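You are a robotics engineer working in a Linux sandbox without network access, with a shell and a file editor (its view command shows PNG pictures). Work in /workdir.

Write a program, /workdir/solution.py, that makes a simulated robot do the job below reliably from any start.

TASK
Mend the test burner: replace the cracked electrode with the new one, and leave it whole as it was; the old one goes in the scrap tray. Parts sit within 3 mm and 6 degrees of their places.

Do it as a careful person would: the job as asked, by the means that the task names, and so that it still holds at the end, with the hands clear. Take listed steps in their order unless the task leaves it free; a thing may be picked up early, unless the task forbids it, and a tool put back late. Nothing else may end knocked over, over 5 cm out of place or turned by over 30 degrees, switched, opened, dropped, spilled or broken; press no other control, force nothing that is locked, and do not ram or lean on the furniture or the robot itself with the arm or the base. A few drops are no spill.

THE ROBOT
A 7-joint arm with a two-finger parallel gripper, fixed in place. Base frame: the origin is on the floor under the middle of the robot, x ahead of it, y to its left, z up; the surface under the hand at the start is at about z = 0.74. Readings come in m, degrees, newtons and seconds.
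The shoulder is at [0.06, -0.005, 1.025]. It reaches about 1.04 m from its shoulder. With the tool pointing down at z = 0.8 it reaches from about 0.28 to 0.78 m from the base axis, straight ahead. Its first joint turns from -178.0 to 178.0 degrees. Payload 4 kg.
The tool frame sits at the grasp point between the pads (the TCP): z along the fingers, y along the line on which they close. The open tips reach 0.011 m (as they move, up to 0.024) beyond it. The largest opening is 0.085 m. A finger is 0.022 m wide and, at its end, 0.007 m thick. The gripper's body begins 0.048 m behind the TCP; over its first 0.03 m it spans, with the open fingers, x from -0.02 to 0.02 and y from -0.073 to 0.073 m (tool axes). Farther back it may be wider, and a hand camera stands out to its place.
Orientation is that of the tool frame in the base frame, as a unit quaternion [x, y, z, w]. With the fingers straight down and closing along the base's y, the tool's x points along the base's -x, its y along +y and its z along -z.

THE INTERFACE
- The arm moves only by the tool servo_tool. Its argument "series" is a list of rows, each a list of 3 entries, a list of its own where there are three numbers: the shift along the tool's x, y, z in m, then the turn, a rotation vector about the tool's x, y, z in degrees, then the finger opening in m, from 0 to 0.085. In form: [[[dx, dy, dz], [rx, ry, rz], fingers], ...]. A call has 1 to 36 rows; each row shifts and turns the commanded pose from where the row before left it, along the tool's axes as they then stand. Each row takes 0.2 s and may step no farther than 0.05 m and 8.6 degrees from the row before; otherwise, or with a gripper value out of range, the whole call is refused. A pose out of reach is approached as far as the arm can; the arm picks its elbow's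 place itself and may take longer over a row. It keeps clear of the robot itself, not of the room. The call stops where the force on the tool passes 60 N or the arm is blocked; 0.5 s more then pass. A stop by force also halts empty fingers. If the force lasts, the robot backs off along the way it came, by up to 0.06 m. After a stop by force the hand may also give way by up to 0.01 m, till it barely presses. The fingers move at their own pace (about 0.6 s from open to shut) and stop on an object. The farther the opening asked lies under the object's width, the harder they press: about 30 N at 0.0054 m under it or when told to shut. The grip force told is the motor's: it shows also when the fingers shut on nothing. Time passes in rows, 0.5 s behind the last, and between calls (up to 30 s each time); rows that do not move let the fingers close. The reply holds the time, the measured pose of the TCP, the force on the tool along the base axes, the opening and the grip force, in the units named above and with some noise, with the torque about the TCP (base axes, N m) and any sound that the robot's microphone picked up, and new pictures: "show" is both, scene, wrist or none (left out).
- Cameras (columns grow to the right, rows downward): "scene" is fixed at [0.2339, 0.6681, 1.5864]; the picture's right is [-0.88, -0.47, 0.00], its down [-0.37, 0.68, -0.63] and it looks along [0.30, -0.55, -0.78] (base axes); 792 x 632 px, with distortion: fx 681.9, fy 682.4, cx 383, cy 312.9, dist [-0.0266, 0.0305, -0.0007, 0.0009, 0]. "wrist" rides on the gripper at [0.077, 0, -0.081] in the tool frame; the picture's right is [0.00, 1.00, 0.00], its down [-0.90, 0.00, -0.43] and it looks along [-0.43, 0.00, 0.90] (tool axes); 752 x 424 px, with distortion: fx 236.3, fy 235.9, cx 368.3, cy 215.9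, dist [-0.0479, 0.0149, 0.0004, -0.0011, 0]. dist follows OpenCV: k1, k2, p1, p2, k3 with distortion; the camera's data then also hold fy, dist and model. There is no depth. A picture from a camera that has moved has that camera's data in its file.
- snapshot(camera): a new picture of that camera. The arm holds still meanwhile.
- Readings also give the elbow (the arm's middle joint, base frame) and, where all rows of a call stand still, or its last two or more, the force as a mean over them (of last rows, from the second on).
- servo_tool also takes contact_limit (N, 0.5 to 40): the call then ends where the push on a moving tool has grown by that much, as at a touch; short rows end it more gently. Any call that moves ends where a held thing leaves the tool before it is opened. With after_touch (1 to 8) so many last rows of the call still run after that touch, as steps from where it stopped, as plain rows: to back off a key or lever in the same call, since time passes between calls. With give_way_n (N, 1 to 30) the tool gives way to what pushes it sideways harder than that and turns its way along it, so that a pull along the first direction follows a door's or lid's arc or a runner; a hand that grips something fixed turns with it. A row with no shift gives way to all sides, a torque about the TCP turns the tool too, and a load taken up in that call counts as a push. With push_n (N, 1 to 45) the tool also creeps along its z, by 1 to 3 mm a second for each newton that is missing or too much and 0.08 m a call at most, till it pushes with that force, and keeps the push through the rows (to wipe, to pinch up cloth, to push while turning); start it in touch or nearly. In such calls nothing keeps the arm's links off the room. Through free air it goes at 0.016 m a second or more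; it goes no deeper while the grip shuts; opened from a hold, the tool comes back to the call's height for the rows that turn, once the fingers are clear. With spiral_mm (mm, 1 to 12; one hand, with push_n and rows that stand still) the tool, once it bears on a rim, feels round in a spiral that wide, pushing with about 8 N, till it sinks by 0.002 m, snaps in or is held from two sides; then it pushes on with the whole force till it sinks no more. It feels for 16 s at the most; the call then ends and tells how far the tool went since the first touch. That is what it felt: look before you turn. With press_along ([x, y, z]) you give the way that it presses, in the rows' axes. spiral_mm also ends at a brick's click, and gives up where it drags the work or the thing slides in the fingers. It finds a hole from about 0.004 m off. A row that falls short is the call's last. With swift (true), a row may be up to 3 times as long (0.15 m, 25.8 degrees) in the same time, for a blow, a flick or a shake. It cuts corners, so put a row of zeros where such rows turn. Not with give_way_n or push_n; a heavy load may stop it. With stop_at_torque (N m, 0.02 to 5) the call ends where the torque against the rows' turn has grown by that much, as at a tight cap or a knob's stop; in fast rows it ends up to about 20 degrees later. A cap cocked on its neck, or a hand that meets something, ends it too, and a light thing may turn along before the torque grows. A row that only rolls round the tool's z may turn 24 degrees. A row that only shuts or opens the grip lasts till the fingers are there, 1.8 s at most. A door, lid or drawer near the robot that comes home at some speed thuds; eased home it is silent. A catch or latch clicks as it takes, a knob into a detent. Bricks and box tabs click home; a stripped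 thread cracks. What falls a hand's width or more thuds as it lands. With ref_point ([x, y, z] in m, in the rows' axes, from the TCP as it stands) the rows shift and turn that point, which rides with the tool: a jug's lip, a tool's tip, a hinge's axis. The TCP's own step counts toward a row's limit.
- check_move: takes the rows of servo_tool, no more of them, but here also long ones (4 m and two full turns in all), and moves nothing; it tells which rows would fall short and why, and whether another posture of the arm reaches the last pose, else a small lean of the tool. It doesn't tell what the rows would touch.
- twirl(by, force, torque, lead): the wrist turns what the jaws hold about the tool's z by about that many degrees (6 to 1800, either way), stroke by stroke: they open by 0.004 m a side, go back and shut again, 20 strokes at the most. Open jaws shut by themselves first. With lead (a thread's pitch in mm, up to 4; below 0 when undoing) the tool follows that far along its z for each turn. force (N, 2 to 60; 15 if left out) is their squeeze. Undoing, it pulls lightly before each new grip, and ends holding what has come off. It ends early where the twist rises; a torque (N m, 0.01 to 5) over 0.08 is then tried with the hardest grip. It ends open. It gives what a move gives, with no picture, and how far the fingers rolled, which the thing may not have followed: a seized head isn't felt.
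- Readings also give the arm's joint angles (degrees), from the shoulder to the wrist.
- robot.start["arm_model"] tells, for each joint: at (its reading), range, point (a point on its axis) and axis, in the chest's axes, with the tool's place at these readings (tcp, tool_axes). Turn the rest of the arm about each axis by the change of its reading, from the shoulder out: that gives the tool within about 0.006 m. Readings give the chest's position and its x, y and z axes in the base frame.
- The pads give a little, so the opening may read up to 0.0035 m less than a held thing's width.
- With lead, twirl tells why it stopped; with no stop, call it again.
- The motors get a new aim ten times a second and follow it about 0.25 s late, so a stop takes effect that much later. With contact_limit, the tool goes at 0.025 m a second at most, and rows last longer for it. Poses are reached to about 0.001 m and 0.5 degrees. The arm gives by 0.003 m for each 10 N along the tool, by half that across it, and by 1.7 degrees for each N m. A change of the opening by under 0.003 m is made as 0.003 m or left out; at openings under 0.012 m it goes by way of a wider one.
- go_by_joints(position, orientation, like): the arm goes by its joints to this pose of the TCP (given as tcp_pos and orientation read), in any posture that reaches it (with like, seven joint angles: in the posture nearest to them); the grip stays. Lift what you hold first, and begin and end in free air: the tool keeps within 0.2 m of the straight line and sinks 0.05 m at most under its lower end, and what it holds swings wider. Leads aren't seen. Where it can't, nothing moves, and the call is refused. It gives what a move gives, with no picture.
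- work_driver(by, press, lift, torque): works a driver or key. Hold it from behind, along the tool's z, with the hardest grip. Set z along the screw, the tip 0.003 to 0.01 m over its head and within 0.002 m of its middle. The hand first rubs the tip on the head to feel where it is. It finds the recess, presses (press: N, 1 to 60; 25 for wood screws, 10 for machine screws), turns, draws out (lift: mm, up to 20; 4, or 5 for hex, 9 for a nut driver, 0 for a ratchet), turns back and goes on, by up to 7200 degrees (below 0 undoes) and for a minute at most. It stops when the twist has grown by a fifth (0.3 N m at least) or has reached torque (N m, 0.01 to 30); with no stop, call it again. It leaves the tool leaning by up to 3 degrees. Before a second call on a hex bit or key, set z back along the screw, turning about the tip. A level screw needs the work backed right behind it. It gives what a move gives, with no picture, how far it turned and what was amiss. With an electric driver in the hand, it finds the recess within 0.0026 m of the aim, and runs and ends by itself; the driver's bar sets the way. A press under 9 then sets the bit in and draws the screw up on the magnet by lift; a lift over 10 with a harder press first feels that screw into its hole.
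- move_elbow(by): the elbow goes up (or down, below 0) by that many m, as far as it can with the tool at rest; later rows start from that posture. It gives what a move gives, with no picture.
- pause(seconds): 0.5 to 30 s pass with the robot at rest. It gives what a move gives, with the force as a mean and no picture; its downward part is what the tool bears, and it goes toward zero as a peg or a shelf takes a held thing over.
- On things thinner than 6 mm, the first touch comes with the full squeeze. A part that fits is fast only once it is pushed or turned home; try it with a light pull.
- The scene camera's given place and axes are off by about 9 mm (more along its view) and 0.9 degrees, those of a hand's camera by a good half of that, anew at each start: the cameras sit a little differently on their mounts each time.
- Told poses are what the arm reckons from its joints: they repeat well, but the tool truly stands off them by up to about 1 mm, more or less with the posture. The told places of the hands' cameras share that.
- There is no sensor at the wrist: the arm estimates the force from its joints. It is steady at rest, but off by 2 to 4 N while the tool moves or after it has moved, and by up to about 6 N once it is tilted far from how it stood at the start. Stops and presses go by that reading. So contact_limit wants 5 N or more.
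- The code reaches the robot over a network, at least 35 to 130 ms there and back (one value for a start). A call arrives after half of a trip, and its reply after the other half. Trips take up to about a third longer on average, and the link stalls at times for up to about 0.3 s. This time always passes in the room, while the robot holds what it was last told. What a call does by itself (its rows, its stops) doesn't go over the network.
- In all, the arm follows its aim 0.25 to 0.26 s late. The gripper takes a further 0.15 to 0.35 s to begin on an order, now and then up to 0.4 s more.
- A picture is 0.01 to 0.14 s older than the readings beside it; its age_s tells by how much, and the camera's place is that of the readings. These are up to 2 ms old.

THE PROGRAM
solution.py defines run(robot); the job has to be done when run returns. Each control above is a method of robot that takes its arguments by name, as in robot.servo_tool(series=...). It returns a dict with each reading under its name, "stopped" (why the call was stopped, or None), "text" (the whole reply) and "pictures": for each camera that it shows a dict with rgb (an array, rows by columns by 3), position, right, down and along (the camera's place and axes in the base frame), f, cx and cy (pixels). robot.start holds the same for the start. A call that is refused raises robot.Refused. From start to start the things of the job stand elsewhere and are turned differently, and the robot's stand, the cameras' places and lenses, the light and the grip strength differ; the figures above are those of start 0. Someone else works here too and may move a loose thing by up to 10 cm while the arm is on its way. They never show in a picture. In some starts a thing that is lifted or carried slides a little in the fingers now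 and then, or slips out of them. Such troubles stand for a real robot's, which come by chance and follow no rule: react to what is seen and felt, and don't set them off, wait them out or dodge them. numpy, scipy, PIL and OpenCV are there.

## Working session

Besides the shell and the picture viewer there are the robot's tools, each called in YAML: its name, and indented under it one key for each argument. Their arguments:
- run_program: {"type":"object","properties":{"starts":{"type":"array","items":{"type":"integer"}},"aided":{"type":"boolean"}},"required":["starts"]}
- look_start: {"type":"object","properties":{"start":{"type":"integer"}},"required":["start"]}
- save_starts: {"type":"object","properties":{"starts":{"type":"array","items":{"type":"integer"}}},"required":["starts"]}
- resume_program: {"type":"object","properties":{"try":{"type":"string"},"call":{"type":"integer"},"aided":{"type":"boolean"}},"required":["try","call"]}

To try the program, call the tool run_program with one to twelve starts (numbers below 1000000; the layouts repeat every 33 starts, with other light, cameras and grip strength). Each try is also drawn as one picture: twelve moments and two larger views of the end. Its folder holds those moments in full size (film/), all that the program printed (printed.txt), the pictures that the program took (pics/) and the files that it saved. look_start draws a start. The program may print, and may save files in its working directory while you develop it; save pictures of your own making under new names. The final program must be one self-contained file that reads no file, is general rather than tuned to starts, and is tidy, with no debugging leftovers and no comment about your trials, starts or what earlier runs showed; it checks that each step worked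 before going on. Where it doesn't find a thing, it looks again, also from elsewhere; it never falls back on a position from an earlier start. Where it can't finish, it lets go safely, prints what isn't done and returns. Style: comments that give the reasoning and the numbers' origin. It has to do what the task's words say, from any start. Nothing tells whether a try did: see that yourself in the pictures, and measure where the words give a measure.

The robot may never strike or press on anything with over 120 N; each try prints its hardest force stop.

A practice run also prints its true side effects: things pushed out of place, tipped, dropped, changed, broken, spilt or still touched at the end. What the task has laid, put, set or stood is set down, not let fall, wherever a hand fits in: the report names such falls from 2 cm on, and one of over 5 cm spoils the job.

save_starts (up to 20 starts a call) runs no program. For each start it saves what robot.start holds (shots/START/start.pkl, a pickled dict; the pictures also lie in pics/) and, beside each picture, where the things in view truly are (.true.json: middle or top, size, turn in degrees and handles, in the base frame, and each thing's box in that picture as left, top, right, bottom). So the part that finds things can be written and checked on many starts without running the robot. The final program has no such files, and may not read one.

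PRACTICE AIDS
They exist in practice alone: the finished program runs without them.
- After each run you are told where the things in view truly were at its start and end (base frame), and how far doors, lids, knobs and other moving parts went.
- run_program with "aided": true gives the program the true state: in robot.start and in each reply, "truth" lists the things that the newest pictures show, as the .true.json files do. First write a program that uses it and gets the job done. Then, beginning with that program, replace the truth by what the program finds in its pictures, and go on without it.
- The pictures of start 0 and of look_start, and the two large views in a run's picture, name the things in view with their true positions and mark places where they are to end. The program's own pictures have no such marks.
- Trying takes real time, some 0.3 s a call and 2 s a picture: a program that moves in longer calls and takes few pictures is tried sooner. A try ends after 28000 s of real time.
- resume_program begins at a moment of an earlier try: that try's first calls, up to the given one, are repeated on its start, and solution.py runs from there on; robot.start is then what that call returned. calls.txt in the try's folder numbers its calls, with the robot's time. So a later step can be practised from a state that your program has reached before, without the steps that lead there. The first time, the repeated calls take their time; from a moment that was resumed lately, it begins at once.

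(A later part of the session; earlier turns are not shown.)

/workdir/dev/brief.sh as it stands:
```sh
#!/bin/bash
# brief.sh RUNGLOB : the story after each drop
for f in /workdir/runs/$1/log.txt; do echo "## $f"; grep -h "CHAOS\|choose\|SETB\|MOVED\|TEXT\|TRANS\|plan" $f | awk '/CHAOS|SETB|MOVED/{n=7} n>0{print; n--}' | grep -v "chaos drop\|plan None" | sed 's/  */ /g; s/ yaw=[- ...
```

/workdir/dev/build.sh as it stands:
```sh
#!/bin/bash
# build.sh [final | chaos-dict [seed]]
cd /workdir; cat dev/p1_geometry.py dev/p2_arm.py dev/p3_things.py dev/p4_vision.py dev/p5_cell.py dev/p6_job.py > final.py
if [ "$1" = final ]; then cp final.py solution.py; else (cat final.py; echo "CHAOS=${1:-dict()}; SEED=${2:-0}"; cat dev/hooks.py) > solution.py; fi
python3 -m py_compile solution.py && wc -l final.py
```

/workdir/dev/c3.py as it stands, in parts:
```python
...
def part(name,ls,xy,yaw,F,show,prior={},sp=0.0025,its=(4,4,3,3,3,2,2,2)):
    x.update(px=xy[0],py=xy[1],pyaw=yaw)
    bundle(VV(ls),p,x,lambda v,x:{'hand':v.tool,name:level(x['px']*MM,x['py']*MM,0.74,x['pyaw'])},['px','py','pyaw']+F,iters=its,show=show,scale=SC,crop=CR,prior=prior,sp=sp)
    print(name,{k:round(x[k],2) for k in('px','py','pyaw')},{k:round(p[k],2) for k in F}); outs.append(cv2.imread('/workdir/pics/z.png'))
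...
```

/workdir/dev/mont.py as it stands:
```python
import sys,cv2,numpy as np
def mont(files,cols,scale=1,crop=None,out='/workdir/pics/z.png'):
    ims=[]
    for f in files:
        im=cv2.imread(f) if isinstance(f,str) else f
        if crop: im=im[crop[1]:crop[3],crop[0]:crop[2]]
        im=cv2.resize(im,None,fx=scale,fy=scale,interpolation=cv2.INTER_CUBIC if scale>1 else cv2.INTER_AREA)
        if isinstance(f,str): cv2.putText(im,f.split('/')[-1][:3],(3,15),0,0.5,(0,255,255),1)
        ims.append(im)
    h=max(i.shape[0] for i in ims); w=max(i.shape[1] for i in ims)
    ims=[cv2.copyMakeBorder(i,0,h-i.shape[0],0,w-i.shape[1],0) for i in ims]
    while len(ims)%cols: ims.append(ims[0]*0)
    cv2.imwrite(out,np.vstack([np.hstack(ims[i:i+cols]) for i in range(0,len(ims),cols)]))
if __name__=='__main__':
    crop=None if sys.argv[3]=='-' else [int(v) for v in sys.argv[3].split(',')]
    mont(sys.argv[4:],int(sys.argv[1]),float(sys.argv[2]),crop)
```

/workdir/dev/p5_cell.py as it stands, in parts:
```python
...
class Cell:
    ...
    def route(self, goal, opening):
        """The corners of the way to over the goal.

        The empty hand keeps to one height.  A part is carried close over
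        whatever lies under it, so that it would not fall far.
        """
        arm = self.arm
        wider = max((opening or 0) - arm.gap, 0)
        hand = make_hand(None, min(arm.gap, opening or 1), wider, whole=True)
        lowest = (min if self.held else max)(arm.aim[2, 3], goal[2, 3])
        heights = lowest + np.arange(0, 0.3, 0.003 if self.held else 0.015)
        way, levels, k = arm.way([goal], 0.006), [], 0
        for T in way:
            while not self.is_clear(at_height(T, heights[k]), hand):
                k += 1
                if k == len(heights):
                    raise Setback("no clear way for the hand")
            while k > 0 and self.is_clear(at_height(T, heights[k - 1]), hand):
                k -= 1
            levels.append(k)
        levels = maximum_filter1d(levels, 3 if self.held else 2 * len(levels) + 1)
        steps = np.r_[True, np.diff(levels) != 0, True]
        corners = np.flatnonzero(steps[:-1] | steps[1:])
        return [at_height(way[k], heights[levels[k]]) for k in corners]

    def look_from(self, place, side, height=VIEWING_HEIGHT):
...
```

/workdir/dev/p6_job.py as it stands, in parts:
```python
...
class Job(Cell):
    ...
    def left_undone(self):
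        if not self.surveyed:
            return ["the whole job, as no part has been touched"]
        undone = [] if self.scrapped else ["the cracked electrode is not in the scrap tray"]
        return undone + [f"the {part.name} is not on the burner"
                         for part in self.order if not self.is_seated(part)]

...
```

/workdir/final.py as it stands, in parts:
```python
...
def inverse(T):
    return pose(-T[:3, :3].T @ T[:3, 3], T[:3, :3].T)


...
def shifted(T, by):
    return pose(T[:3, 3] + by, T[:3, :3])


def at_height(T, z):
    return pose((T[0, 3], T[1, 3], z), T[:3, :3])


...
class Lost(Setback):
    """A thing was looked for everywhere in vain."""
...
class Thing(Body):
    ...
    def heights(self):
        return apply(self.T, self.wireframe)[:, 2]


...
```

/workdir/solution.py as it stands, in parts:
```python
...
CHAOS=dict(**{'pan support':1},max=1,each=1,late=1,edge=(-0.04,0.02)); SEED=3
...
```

```bash
cd /workdir; dev/brief.sh '054*' | cut -c1-150 | head -120; grep -n "TRANSFER\|CHAOS\|LOCATE" runs/054_start9/log.txt | cut -c1-140
```

```text
## /workdir/runs/054_start1/log.txt
p54 SETBACK pick the fingers did not close on the cap
p56 choose cap True uvz=[-61.56 134.75 -0.1 ] tilt=0.0 ERR=[ 0.39 -0.53 -0.23] true tilt=0
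p58 choose cap True uvz=[-61.52 134.77 -0.07] tilt=0.0 ERR=[ 0.41 -0.49 -0.2 ] true tilt=0
p58 === TRANSFER cap on_seat 
p58 plan w=51 rel lean=0 aside=-0.0 depth=6.5 strain=0.33
p65 === TRANSFER pan support on_seat 
p65 plan w=36 rel lean=0 aside=-0.0 depth=8.5 strain=0.38
p69 CHAOS drop pan support uvz=[-27.22 25.81 81.75] tilt=0.1
p71 choose pan support True uvz=[-8.4 18.87 29.56] tilt=0.1 ERR=[ 0.01 -0.66 -1.22] true tilt=0
p71 choose pan support True uvz=[-8.44 18.87 29.47] tilt=0.1 ERR=[-0. -0.67 -1.31] true tilt=0
p71 === TRANSFER pan support on_bench 
p71 plan w=36 rel lean=0 aside=-0.0 depth=8.5 strain=0.30
p75 SETBACK travel the arm was stopped: stopped in row 5: the held thing left the tool; the commanded pose is now the measured one
p77 choose pan support True uvz=[-7.01 18.49 29.54] tilt=0.1 ERR=[ 0.27 -0.92 -1.25] true tilt=0
p77 choose pan support True uvz=[-7.09 18.5 29.42] tilt=0.2 ERR=[ 0.25 -0.94 -1.36] true tilt=0
p77 === TRANSFER pan support on_bench 
p77 plan w=36 rel lean=0 aside=-0.0 depth=8.5 strain=0.30
p84 === TRANSFER cap on_bench 
p84 plan w=51 rel lean=0 aside=-0.0 depth=6.5 strain=0.30
## /workdir/runs/054_start14/log.txt
p27 SETBACK pick the arm was stopped: stopped in row 9: the held thing left the tool; the commanded pose is now the measured one
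p29 choose flame crown True uvz=[ 0.23 0.71 31.24] tilt=0.1 ERR=[-0.23 -0.66 -0.83] true tilt=0
p29 choose flame crown True uvz=[ 0.04 0.61 30.84] tilt=0.5 ERR=[-0.32 -0.7 -1.23] true tilt=0
p29 === TRANSFER flame crown on_bench 
p29 plan w=46 rel lean=1 aside=-0.0 depth=6.3 strain=0.67
p36 === TRANSFER cracked electrode in_tray 
p36 plan w=8 rel lean=10 aside=0.0 depth=8.0 strain=0.61
p51 MOVED seen
p51 SETBACK confirm the flame crown is not where it was
p53 choose flame crown True uvz=[-132.48 -178.24 -0.29] tilt=0.2 ERR=[-0.77 -0.73 -0.36] true tilt=0
p53 === TRANSFER flame crown on_seat 
p53 plan w=46 rel lean=0 aside=-0.0 depth=6.3 strain=0.82
p57 SETBACK travel the arm was stopped: stopped in row 10: the held thing left the tool; the commanded pose is now the measured one
p59 choose flame crown True uvz=[ -65.04 -117.56 -0.26] tilt=0.0 ERR=[-0.43 0.01 -0.33] true tilt=0
p59 === TRANSFER flame crown on_seat 
p59 plan w=46 rel lean=0 aside=-0.0 depth=6.3 strain=0.70
p66 === TRANSFER cap on_seat 
p66 plan w=51 rel lean=1 aside=-0.0 depth=6.5 strain=0.29
p73 === TRANSFER pan support on_seat 
p77 CHAOS drop pan support uvz=[-38.87 44.02 82.36] tilt=0.3
p77 TEXT heard: thud, thud, thud
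p77 TEXT heard: thud
p79 choose pan support False None 
p79 choose pan support False None 
p81 choose pan support False None 
p81 choose pan support False None 
p83 choose pan support False None 
p95 SETBACK locate the pan support was not found
## /workdir/runs/054_start5/log.txt
p63 SETBACK travel the arm was stopped: stopped in row 6: the held thing left the tool; the commanded pose is now the measured one
p65 choose pan support True uvz=[-130. -143.41 -0.14] tilt=0.0 ERR=[ 0.91 0.19 -0.79] true tilt=0
p65 === TRANSFER pan support on_seat 
p65 plan w=36 rel lean=0 aside=-0.0 depth=8.5 strain=0.42
## /workdir/runs/054_start9/log.txt
p63 CHAOS drop pan support uvz=[-41.31 49.14 82.96] tilt=0.1
p65 choose pan support False None 
p65 choose pan support True uvz=[-64.24 59.23 15.71] tilt=14.8 ERR=[-0.12 -0.11 -0.03] true tilt=15
p65 === TRANSFER pan support on_bench 
p65 plan w=36 rel lean=10 aside=-0.0 depth=8.5 strain=0.55
p72 === TRANSFER cap on_bench 
p72 plan w=51 rel lean=0 aside=-0.0 depth=6.5 strain=0.56
49:  70.9 c24  p8     LOCATE new electrode
52: 113.9 c29  p10    === TRANSFER pan support on_bench cpu=74
64: 155.0 c50  p17    === TRANSFER cap on_bench cpu=76
76: 191.8 c71  p24    === TRANSFER flame crown on_bench cpu=77
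91: 231.1 c92  p31    === TRANSFER cracked electrode in_tray cpu=79
108: 277.9 c114 p38    === TRANSFER new electrode on_seat cpu=84
121: 322.3 c136 p45    === TRANSFER flame crown on_seat cpu=87
134: 364.9 c158 p52    === TRANSFER cap on_seat cpu=89
148: 404.6 c180 p59    === TRANSFER pan support on_seat cpu=91
156: 426.5 c192 p63       CHAOS drop pan support uvz=[-41.31  49.14  82.96] yaw=0.1 tilt=0.1
159: 429.2 c194 p63    LOCATE pan support
172: 438.4 c199 p65    === TRANSFER pan support on_bench cpu=233
184: 506.3 c220 p72    === TRANSFER cap on_bench cpu=235
196: 545.7 c241 p79    === TRANSFER flame crown on_bench cpu=238
210: 591.8 c263 p86    LOCATE new electrode
213: 601.0 c267 p88    === TRANSFER flame crown on_seat cpu=246
227: 651.0 c290 p95    === TRANSFER cap on_seat cpu=248
241: 692.2 c313 p102   === TRANSFER pan support on_seat cpu=250
```

View /workdir/runs/054_start14/film.png

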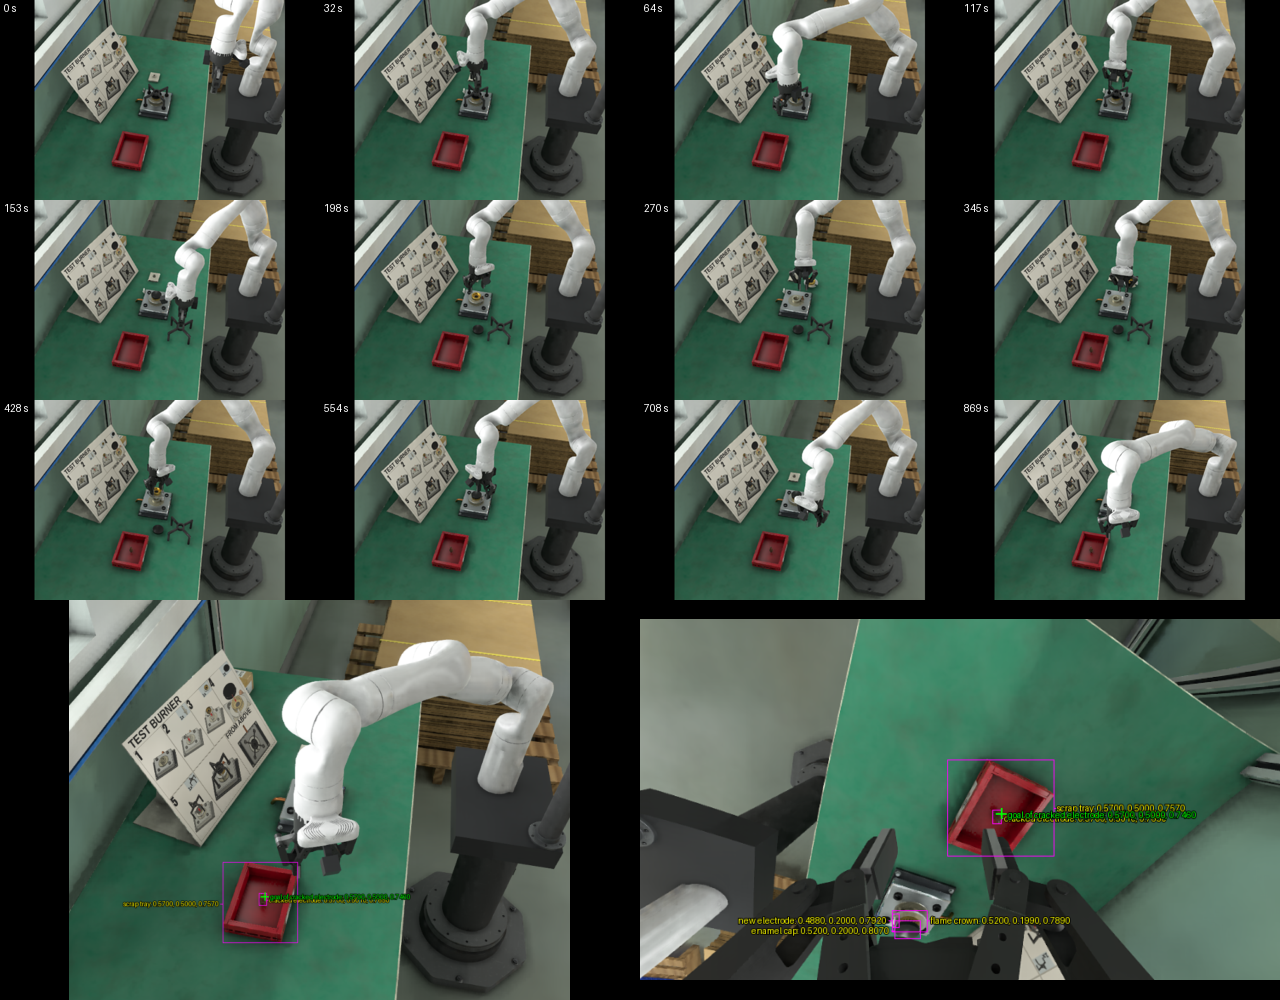

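```bash
cd /workdir; cat dev/lib.py; cat dev/p2_arm.py | sed -n 1,216p; grep -h "bare places" runs/*/log.txt | head -20
```

```text
import sys,pickle,time,json,glob
sys.path.insert(0,'/workdir/dev')
for f in sorted(glob.glob('/workdir/dev/p[1-9]_*.py')):
    if 'old' not in f: exec(compile(open(f).read(),f,'exec'),globals())
from mont import mont
np.set_printoptions(precision=2,suppress=True,linewidth=160)
MT=pose((0.077,0,-0.0815),Rotation.from_matrix(np.array([[0,-.90276,-.43014],[1,0,0],[0,-.43014,.90276]])).as_matrix())
def mkview(l,mount,cam='wrist'):
    v=View(l['pictures'][cam],mount,None)
    tool=v.told@inverse(MT) if cam=='wrist' else pose(l['tcp_pos'],Rotation.from_quat(l['orientation']).as_matrix())
    v.hand=make_hand(tool,l['finger_gap']); v.gap=l['finger_gap']; return v
def draw(v,bodies=(),traces=(),crop=None,scale=1.0,mask=None,gamma=0.8):
    if crop is None: crop=(0,0)+tuple(v.size)
    im=v.image.copy()
    if mask is not None: im[...,2]+=70*(1-mask)
    im=np.uint8(255*(im[crop[1]:crop[3],crop[0]:crop[2],::-1].clip(0,255)/255.)**gamma)
    im=cv2.resize(im,None,fx=scale,fy=scale,interpolation=cv2.INTER_CUBIC)
    def dot(q,c,r=12): cv2.circle(im,tuple(np.int32(((q-crop[:2]+0.5)*scale-0.5)*16)),r,c,-1,cv2.LINE_AA,4)
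    for b in bodies:
        X,_=b.edges(v.eye,0.003,'tbsm'); X=X[v.shows(X)]
        if len(X)==0: continue
        if b.solids: X=X[~b.hides(X,v.eye,0.0002)]
        for q in v.project(X): dot(q,(0,255,255),8)
    for t in traces:
        if t.view is v:
            for q,m,w in zip(v.project(apply(t.body.T,t.points)),t.misses(),t.weights): dot(q,(255,128,0) if w<0.15 else (0,255,0) if abs(m)<0.6 else (0,0,255))
    return im
def around(v,p,w,h):
    c=v.project(np.asarray(p)); x=int(np.clip(c[0]-w/2,0,v.size[0]-w)); y=int(np.clip(c[1]-h/2,0,v.size[1]-h)); return (x,y,x+w,y+h)
def truth(l,name):
    for t in l.get('truth',[]):
        if t['name']==name and 'centre' in t: return t
def load(run):
    R=pickle.load(open(sorted(glob.glob(f'/workdir/runs/{run}*/log.pkl'),key=len)[0],'rb'))
    return R
def getview(R,i):
    r=R[i]; p=dict(r['pictures']['wrist']); p['rgb']=cv2.imdecode(p['rgb'],1); m=Mount(); m.T=R[-1]['mount']
    v=View(p,m,make_hand(r['hand'],r['finger_gap'])); v.gap=r['finger_gap']; v.index=i; return v
def getthings(R,i):
    th=[make_burner(),make_tray(),make_board(),make_support(),make_cap(),make_crown(),make_electrode('cracked electrode','other'),make_electrode('new electrode','ceramic'),make_leaflet(0)]
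    for t in th: t.T=R[i]['poses'].get(t.name)
    return {t.name:t for t in th}


# ----------------------------------------------------------------------------
# The arm
# ----------------------------------------------------------------------------
FINGERS_DOWN = np.diag([-1.0, 1.0, -1.0])
WIDEST = 0.085


class Setback(Exception):
    """A step did not work out; looking afresh and trying again may help."""


class FellShort(Setback):
    """The arm could not follow a row, as when a joint is at its end."""


class Lost(Setback):
    """A thing was looked for everywhere in vain."""


def tip_reach(gap):
    """How far the finger tips lie beyond the TCP.

    Each finger swings on a 57.5 mm link, which gives the data sheet's 11 mm
    when open and 24 mm when shut.
    """
    return np.sqrt(0.0575 ** 2 - (gap / 2 - 0.0055) ** 2) - 0.033


def tool_axes(yaw, lean=0.0):
    """Fingers down at this yaw; a lean above 0 points them to the camera's side."""
    return turn("z", yaw) @ FINGERS_DOWN @ turn("y", lean)


def lean_and_yaw(axes):
    """Split tool axes into a level rotation vector and the yaw made before it."""
    about = np.cross(-UP, axes[:, 2])
    lean = unit(about) * np.arctan2(np.linalg.norm(about), -axes[2, 2])
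    return lean, yaw_of(Rotation.from_rotvec(-lean).as_matrix() @ axes @ FINGERS_DOWN)


class Arm:
    """Absolute moves on top of servo_tool's relative rows.

    Rows chain from the commanded pose, which the robot does not tell, so it is
    tracked here as aim.
    """

    def __init__(self, robot):
        self.robot = robot
        self.opening = WIDEST
        self._read(robot.start)
        self.aim = self.tool.copy()
        model = robot.start["arm_model"]
        chest = pose(robot.start["chest position"], np.array(robot.start["chest axes"]).T)
        joints = apply(chest, model["point"])
        self.shoulder, elbow, wrist = joints[1], joints[3], joints[5]
        self.upper_arm = np.linalg.norm(elbow - self.shoulder)
        self.forearm = np.linalg.norm(wrist - elbow)
        self.hand_length = np.linalg.norm(apply(chest, model["tcp"]) - wrist)

    def _read(self, reply):
        self.reply = reply
        self.tool = pose(reply["tcp_pos"], Rotation.from_quat(reply["orientation"]).as_matrix())
        self.gap = reply["finger_gap"]

    def _call(self, control, **arguments):
        try:
            self._read(control(**arguments))
        except self.robot.Refused as reason:
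            raise Setback(f"the robot refused a move: {reason}") from reason

    def bearing(self, place):
        return np.degrees(np.arctan2(place[1] - self.shoulder[1], place[0] - self.shoulder[0]))

    def upright_posture(self, T):
        """Stretch (share of full), elbow, wrist bend and wrist roll with the elbow on top.

        T may be a whole stack of poses.
        """
        x, y, z, place = np.moveaxis(T[..., :3, :], -1, 0)
        to_wrist = place - self.hand_length * z - self.shoulder
        far = np.linalg.norm(to_wrist, axis=-1, keepdims=True)
        along = (far ** 2 + self.upper_arm ** 2 - self.forearm ** 2) / (2 * far)
        ahead = to_wrist / far
        left = unit(np.cross(UP, ahead))
        rise = np.sqrt(np.maximum(self.upper_arm ** 2 - along ** 2, 0.0))
        elbow = along * ahead + rise * np.cross(ahead, left)
        forearm = unit(to_wrist - elbow)
        bend = np.degrees(np.arccos(np.clip(dot(forearm, z), -1, 1)))
        # The last joint reads 0 where the tool's y lies against the axis of the bend.
        hinge = np.cross(forearm, z)
        hinge *= np.sign(dot(hinge, left))[..., None]
        roll = np.degrees(np.arctan2(dot(hinge, x), -dot(hinge, y)))
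        return far[..., 0] / (self.upper_arm + self.forearm), self.shoulder + elbow, bend, roll

    def strain(self, T):
        """Below 1 for a pose that keeps a margin to every limit of the arm.

        The limits are 117 degrees of bend and 175 of roll; the stretch is
        0.33 with the elbow folded and 1 with it straight.  A bend near 0
        leaves the roll undefined.
        """
        stretch, _, bend, roll = self.upright_posture(T)
        return np.max([abs(stretch - 0.675) / 0.305, abs(bend - 62) / 50, abs(roll) / 160], axis=0)

    def _path(self, start, start_yaw, goal, step):
        """Poses from start to goal, eased at both ends, and the goal's yaw.

        The hand never turns through the side where its last joint ends, which
        is where the camera faces the robot.
        """
        lean0, _ = lean_and_yaw(start[:3, :3])
        lean1, yaw1 = lean_and_yaw(goal[:3, :3])
        middle = self.bearing(goal[:3, 3]) + 180
        if abs(wrapped(yaw1 - start_yaw)) < 20 and abs(start_yaw - middle) < 200:
            middle = start_yaw
        yaw1 = middle + wrapped(yaw1 - middle)
        swing = abs(yaw1 - start_yaw) + np.degrees(np.linalg.norm(lean1 - lean0))
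        rows = max(np.linalg.norm(goal[:3, 3] - start[:3, 3]) / step, swing / 8.0)
        count = int(np.ceil(max(rows, 1e-6)))
        weights = np.r_[0.4, np.ones(count), 0.4] if count > 2 else np.ones(count)
        return [pose(start[:3, 3] + s * (goal[:3, 3] - start[:3, 3]),
                     Rotation.from_rotvec(lean0 + s * (lean1 - lean0)).as_matrix()
                     @ tool_axes(start_yaw + s * (yaw1 - start_yaw)))
                for s in np.cumsum(weights) / weights.sum()], yaw1

    def _yaw(self):
        """The aim's yaw, counted on through full turns as the last joint has made them."""
        near = self.bearing(self.aim[:3, 3]) + 180 + self.reply["joint angles"][6]
        return near + wrapped(lean_and_yaw(self.aim[:3, :3])[1] - near)

    def way(self, goals, step):
        """The poses, one for each row, from the aim through the goals."""
        path, yaw = [self.aim], self._yaw()
        for goal in goals:
            part, yaw = self._path(path[-1], yaw, goal, step)
            path += part
        return path

    def move(self, *goals, step=0.04, opening=None, rest=0, look=False, touch=None):
        """Go through the goals in straight lines; True if a touch ended the move.

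        step is the way per row, rest a number of still rows at the end, and
        touch the rise of force in N that ends the move.
        """
        if opening is not None:
            self.opening = opening
        path = self.way(goals, step)
        path += [path[-1]] * rest
        for first in range(0, len(path) - 1, 36):
            piece = path[first:first + 37]
            steps = [untwist(inverse(a) @ b) for a, b in zip(piece, piece[1:])]
            options = {"contact_limit": touch} if touch else {}
            if look and first + 37 >= len(path):
                options["show"] = "wrist"
            rows = [[s[:3].tolist(), np.degrees(s[3:]).tolist(), self.opening] for s in steps]
            self._call(self.robot.servo_tool, series=rows, **options)
            if self.reply["stopped"]:
                if touch and "as much as was asked" in self.reply["stopped"]:
                    self.aim = self._nearest_on(piece)
                    return True
                self.aim = self.tool.copy()
                raise Setback("the arm was stopped: " + self.reply["stopped"])
            self.aim = piece[-1]
        miss = untwist(inverse(self.aim) @ self.tool)
        off = np.linalg.norm(miss[:3])
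        if goals and not touch:
            if off > 0.012 or np.linalg.norm(miss[3:]) > 0.06:
                self.aim = self.tool.copy()
                raise FellShort("the arm fell short of its goal")
            # Single readings scatter by 0.4 mm about the commanded pose, so a small share
            # of each keeps the aim on it.  A plain miss, as after a touch, is taken whole.
            self.aim = self.aim @ twist(miss if off > 0.0025 else 0.15 * miss)
        return False

    def _nearest_on(self, path):
        """After a touch the robot commands the point of the path that the tool got to."""
        options = []
        for a, b in zip(path, path[1:]):
            way = b[:3, 3] - a[:3, 3]
            share = (self.tool[:3, 3] - a[:3, 3]) @ way / max(way @ way, 1e-12)
            options.append(a @ twist(np.clip(share, 0, 1) * untwist(inverse(a) @ b)))
        return min(options, key=lambda T: np.linalg.norm(T[:3, 3] - self.tool[:3, 3]))

    def grip(self, opening):
        """Five rows cover the fingers' delay of up to 0.75 s and their way."""
        self.move(opening=opening, rest=5)

    def raise_elbow(self, tolerance=0.1):
        """Turning the hand swings the elbow sideways and down, toward the bench."""
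        top = self.upright_posture(self.tool)[1]
        if np.linalg.norm(top - self.reply["elbow"]) > tolerance:
            self._call(self.robot.move_elbow, by=float(max(top[2] - self.reply["elbow"][2], 0.02)))

    @property
    def is_flipped(self):
        """A wrist that has passed through its straight pose may come out turned half round."""
        twisted, bent = self.reply["joint angles"][4:6]
        return bent < 0 and abs(twisted) > 90

    def unwind(self, place):
        """Go by the joints to point down at a place, with the elbow on top and no joint twisted.

        In rows the arm keeps to the kind of posture that it is in, and may get stuck in it.
        """
        bearing = float(self.bearing(place))
        goal = pose(place, tool_axes(bearing + 180))
        for _ in range(3):  # a refusal is not always final; rows are the last resort
            with contextlib.suppress(Setback):
                self._call(self.robot.go_by_joints, position=goal[:3, 3].tolist(),
                           orientation=Rotation.from_matrix(goal[:3, :3]).as_quat().tolist(),
                           like=[bearing, 15, 0, 80, 0, 85, 0])
                self.aim = self.tool.copy() if self.reply["stopped"] else goal
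                return
 143.6 c37  p14    bare places [array([-0.14,  0.16,  0.  ]), array([-0.04,  0.16,  0.  ])]
 170.7 c49  p20    bare places [array([ 0.  , -0.21,  0.  ]), array([-0.11,  0.11,  0.  ])]
 161.5 c45  p18    bare places [array([-0.21,  0.  ,  0.  ]), array([-0.11,  0.11,  0.  ])]
 126.3 c33  p12    bare places [array([-0.15, -0.15,  0.  ]), array([-0.04,  0.16,  0.  ])]
 226.0 c65  p28    bare places [array([ 0.01, -0.21,  0.  ]), array([-0.11,  0.11,  0.  ])]
 139.2 c37  p14    bare places [array([-0.22,  0.02,  0.  ]), array([-0.14,  0.08,  0.  ])]
```

```bash
cd /workdir; cat dev/u5.py | head -50; for f in runs/*/log.txt; do grep -A14 "CHAOS drop pan support" $f | grep -m2 "CHAOS\|choose pan support True" | sed "s#^#$(echo $f | cut -d/ -f2) #" | sed 's/  */ /g' | cut -c1-130; done | head -60
```

```text
from u4 import *
for k in map(int,sys.argv[1:]):
    c,V,m,name=case(k); s=c.support; s.T=None; t=time.time(); B=c.burner.T
    s.grain*=2; places=c.places(s,m+[0.011,0.017,0],0.14); s.grain/=2
    layers=cue_layers(s,V,[c.leaflet])
    P=np.vstack([places+r*UP for r in np.arange(0,0.045,2*s.grain)])
    cand=candidates(s,layers,P,s.rests+[s.resting(a) for a in LEANS]); out=[]
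    t1=time.time()
    cl=[(*climb(s,layers,T),i) for i,(sc,T) in enumerate(cand[:24])]; t2=time.time()
    for sc,s.T,i in best_first(cl)[:6]:
        e=measure(s,V,c.others(s),ASKEW,reaches=(9,6,4,3,2,2))
        out.append(f'#{i}:{sc:.2f}>{e:.2f}/t{tilt_of(s.T):.0f}/d{np.linalg.norm(s.centre()-m)*1000:.0f}')
    print(name,f'{t1-t:.0f}s+{t2-t1:.0f}s',' '.join(out),flush=True)
019_start17 92.2 c30 p10 CHAOS drop pan support uvz=[-94.82 114.79 44.11] yaw=-0.0 tilt=0.3
019_start17 106.4 c36 p12 choose pan support True uvz=[-69.51 93.88 16.24] yaw=4.9 tilt=13.7 ERR=[1.31 0.32 0.83] true yaw=-42.0 t
020_start17 99.5 c30 p10 CHAOS drop pan support uvz=[-94.69 114.55 44.4 ] yaw=-0.0 tilt=0.3
020_start17 113.7 c36 p12 choose pan support True uvz=[-69.09 88.2 16.26] yaw=0.8 tilt=13.8 ERR=[1.56 0.43 1.03] true yaw=-46.0 ti
022_start17 95.8 c30 p10 CHAOS drop pan support uvz=[-91.17 109.82 44.86] yaw=0.0 tilt=0.4
022_start17 109.7 c36 p12 choose pan support True uvz=[-69.07 94.06 16.35] yaw=3.4 tilt=19.4 ERR=[1.02 0.15 0.03] true yaw=-42.0 t
034_start46 109.0 c30 p10 CHAOS drop pan support uvz=[ -88.12 -152.24 14.11] yaw=-0.2 tilt=0.1
034_start46 122.8 c36 p12 choose pan support True uvz=[ -88.3 -152.14 -0.19] yaw=0.0 tilt=0.1 ERR=[-0.01 0.2 -0.5 ] true yaw=-90.0
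034_start48 104.9 c30 p10 CHAOS drop pan support uvz=[-105.24 106.26 44.65] yaw=0.0 tilt=0.3
034_start48 116.5 c36 p12 choose pan support True uvz=[-98.67 99.22 16.16] yaw=0.0 tilt=19.1 ERR=[-0.11 1.13 0.28] true yaw=-45.0 
034_start49 110.3 c31 p10 CHAOS drop pan support uvz=[-48.61 48.57 83.33] yaw=0.1 tilt=0.2
034_start50 109.2 c30 p10 CHAOS drop pan support uvz=[-100.16 111.44 44.14] yaw=-0.1 tilt=0.4
034_start50 123.2 c36 p12 choose pan support True uvz=[-87.74 100.18 16.41] yaw=2.7 tilt=19.4 ERR=[0.62 0.92 0.1 ] true yaw=-42.0 
034_start51 391.5 c180 p59 CHAOS drop pan support uvz=[-122.17 122.12 38.42] yaw=0.0 tilt=0.2
034_start51 403.2 c186 p61 choose pan support True uvz=[-141.01 127.15 0.6 ] yaw=-17.6 tilt=0.0 ERR=[ 0.02 0.25 -0.11] true yaw=-6
035_start49 104.5 c31 p10 CHAOS drop pan support uvz=[-41.5 47.3 83.06] yaw=-0.0 tilt=0.2
035_start49 194.1 c46 p16 choose pan support True uvz=[-30.73 38.16 16.76] yaw=38.6 tilt=19.1 ERR=[0.13 0.13 0.56] true yaw=-51.0 
054_start1 474.1 c210 p69 CHAOS drop pan support uvz=[-27.22 25.81 81.75] yaw=-0.0 tilt=0.1
054_start1 486.2 c217 p71 choose pan support True uvz=[-8.4 18.87 29.56] yaw=-3.1 tilt=0.1 ERR=[ 0.01 -0.66 -1.22] true yaw=-48.0 
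054_start14 510.4 c235 p77 CHAOS drop pan support uvz=[-38.87 44.02 82.36] yaw=-0.2 tilt=0.3
054_start9 426.5 c192 p63 CHAOS drop pan support uvz=[-41.31 49.14 82.96] yaw=0.1 tilt=0.1
```

```bash
cd /workdir; grep -n -B8 -A6 "did not close" runs/054_start1/log.txt | cut -c1-190; grep -n "LOCATE new" -A3 runs/054_start1/log.txt runs/054_start9/log.txt | cut -c1-200 | tail -12
```

```text
138- 361.7 c150 p50      lowered to uvz=[-0.11 -0.17 31.87] yaw=-0.1 tilt=0.0 height=-0.4 force [0.0, -1.5, 9.1]
139- 369.6 c154 p50     inspect
140- 375.0 c157 p52      measure flame crown [51, 52] 0.79 uvz=[-0.07 -1.26 31.09] yaw=-0.9 tilt=1.4 moved=[-0.05 -0.84 -0.91]   ERR=[-0.21 -0.75 -1.29] true yaw=-136.0 tilt=0
141- 375.0 c157 p52    === TRANSFER cap on_seat cpu=91
142- 375.0 c157 p52     plan w=51 rel yaw=165 lean=1 aside=-0.0 depth=6.5 strain=0.54
143- 375.0 c157 p52     pick
144- 380.6 c160 p53       measure cap [53] 0.89 uvz=[  0.15 155.65   0.55] yaw=-0.3 tilt=1.0 moved=[ 0.18 -0.31  0.03]   ERR=[ 0.22 -0.97  0.42] true yaw=-45.0 tilt=0
145- 382.6 c162 p54       measure cap [54] 0.94 uvz=[  0.34 155.68   0.4 ] yaw=-0.3 tilt=0.9 moved=[ 0.11  0.15 -0.16]   ERR=[ 0.33 -0.82  0.27] true yaw=-45.0 tilt=0
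146: 388.2 c165 p54      SETBACK pick the fingers did not close on the cap
147- 388.2 c165 p54    free_hand
148- 393.6 c167 p54    LOCATE cap
149- 402.5 c171 p56      measure cap [55, 56] 0.89 uvz=[-61.56 134.75  -0.1 ] yaw=-45.7 tilt=0.0 moved=[ 1.05  1.28 -0.1 ]   ERR=[ 0.39 -0.53 -0.23] true yaw=-46.0 tilt=0
150- 402.5 c171 p56      measure cap [55, 56] 0.57 uvz=[ 1.6   1.94 59.96] yaw=-2.5 tilt=0.0 moved=[-0.24  2.5  -0.04]   ERR=[139.05 -49.55  59.83] true yaw=-46.0 tilt=0
151- 402.5 c171 p56     choose cap True uvz=[-61.56 134.75  -0.1 ] yaw=-45.7 tilt=0.0  ERR=[ 0.39 -0.53 -0.23] true yaw=-46.0 tilt=0
152- 410.5 c175 p58      measure cap [57, 58] 0.80 uvz=[-61.52 134.77  -0.07] yaw=-47.7 tilt=0.0 moved=[ 0.02  0.04 -0.07]   ERR=[ 0.41 -0.49 -0.2 ] true yaw=-46.0 tilt=0
runs/054_start1/log.txt-263- 704.3 c302 p100     measure new electrode [99, 100] 0.85 uvz=[-30.54   0.29  32.92] yaw=0.0 tilt=0.0 moved=[ 0.12  0.53 -0.08]   ERR=[-0.47 -0.48  0.39] true yaw=65.0 tilt
runs/054_start1/log.txt-264- 704.3 c302 p100    choose new electrode True uvz=[-30.54   0.29  32.92] yaw=0.0 tilt=0.0  ERR=[-0.47 -0.48  0.39] true yaw=65.0 tilt=0
--
runs/054_start9/log.txt:49:  70.9 c24  p8     LOCATE new electrode
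runs/054_start9/log.txt-50- 113.9 c29  p10      measure new electrode [9, 10] 0.98 uvz=[  27.03 -309.9     0.06] yaw=-45.1 tilt=0.0 moved=[-0.67 -0.42  0.06]   ERR=[ 0.52 -0.06  0.58] true yaw=-94.0 t
runs/054_start9/log.txt-51- 113.9 c29  p10     choose new electrode True uvz=[  27.03 -309.9     0.06] yaw=-45.1 tilt=0.0  ERR=[ 0.52 -0.06  0.58] true yaw=-94.0 tilt=0
runs/054_start9/log.txt-52- 113.9 c29  p10    === TRANSFER pan support on_bench cpu=74
--
runs/054_start9/log.txt:210: 591.8 c263 p86    LOCATE new electrode
runs/054_start9/log.txt-211- 601.0 c267 p88      measure new electrode [87, 88] 0.95 uvz=[-30.48   0.36  32.91] yaw=0.0 tilt=0.0 moved=[ 0.11  0.63 -0.09]   ERR=[0.07 0.09 0.43] true yaw=-96.0 tilt=0
runs/054_start9/log.txt-212- 601.0 c267 p88     choose new electrode True uvz=[-30.48   0.36  32.91] yaw=0.0 tilt=0.0  ERR=[0.07 0.09 0.43] true yaw=-96.0 tilt=0
runs/054_start9/log.txt-213- 601.0 c267 p88    === TRANSFER flame crown on_seat cpu=246
```

```bash
cd /workdir; cp dev/p5_cell.py dev/bak_p5.txt; cp dev/p6_job.py dev/bak_p6.txt; python3 - <<'E'
p='dev/p5_cell.py'; s=open(p).read()
s=s.replace('''        way, levels, k = arm.way([goal], 0.006), [], 0
''','''        bend = self.bend(goal)
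        way, levels, k = arm.way(bend + [goal], 0.006), [], 0
''')
s=s.replace('''        corners = np.flatnonzero(steps[:-1] | steps[1:])
        return [at_height(way[k], heights[levels[k]]) for k in corners]
''','''        corners = steps[:-1] | steps[1:]
        corners[len(arm.way(bend, 0.006)) - 1] = True
        return [at_height(way[k], heights[levels[k]]) for k in np.flatnonzero(corners)]

    def bend(self, goal):
        """The pose, if any, that the way has to pass so that the support straddles the crown.

        It goes on and off along an axis of the burner, for the 90 mm between its
        feet.  On a slant one foot would pass high over the cap, and a fall from
        there could send it tumbling off the bench.
        """
        if self.held is self.support:
            for near, far in itertools.permutations((self.arm.aim, goal)):
                here, there = ((inverse(self.burner.T) @ T @ self.in_hand)[:2, 3]
                               for T in (near, far))
                axis = np.abs(there).argmax()
                if np.hypot(*here) < 0.01 and abs(there[axis]) > 0.09:
                    return [shifted(near, 0.09 * np.sign(there[axis]) * self.burner.T[:3, axis])]
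        return []
''')
open(p,'w').write(s)
p='dev/p6_job.py'; s=open(p).read()
s=s.replace('''[f"the {part.name} is not on the burner"''','''[f"the {part.name} is not known to be in its place"''')
open(p,'w').write(s)
# hooks: drop at a given distance from the burner's axis, and end soon after
p='dev/hooks.py'; s=open(p).read()
s+='''
if CHAOS.get('upto'):
    _tr=Job.transfer
    def _upto(self,part,goals):
        if part.name==CHAOS['upto']: raise Lost('stop')
        return _tr(self,part,goals)
    Job.transfer=_upto
'''
open(p,'w').write(s)
E
dev/build.sh "dict(**{'pan support':1},max=1,each=1,upto='cap',edge=(-0.06,0.04))" 5
```

```text
1853 final.py
```

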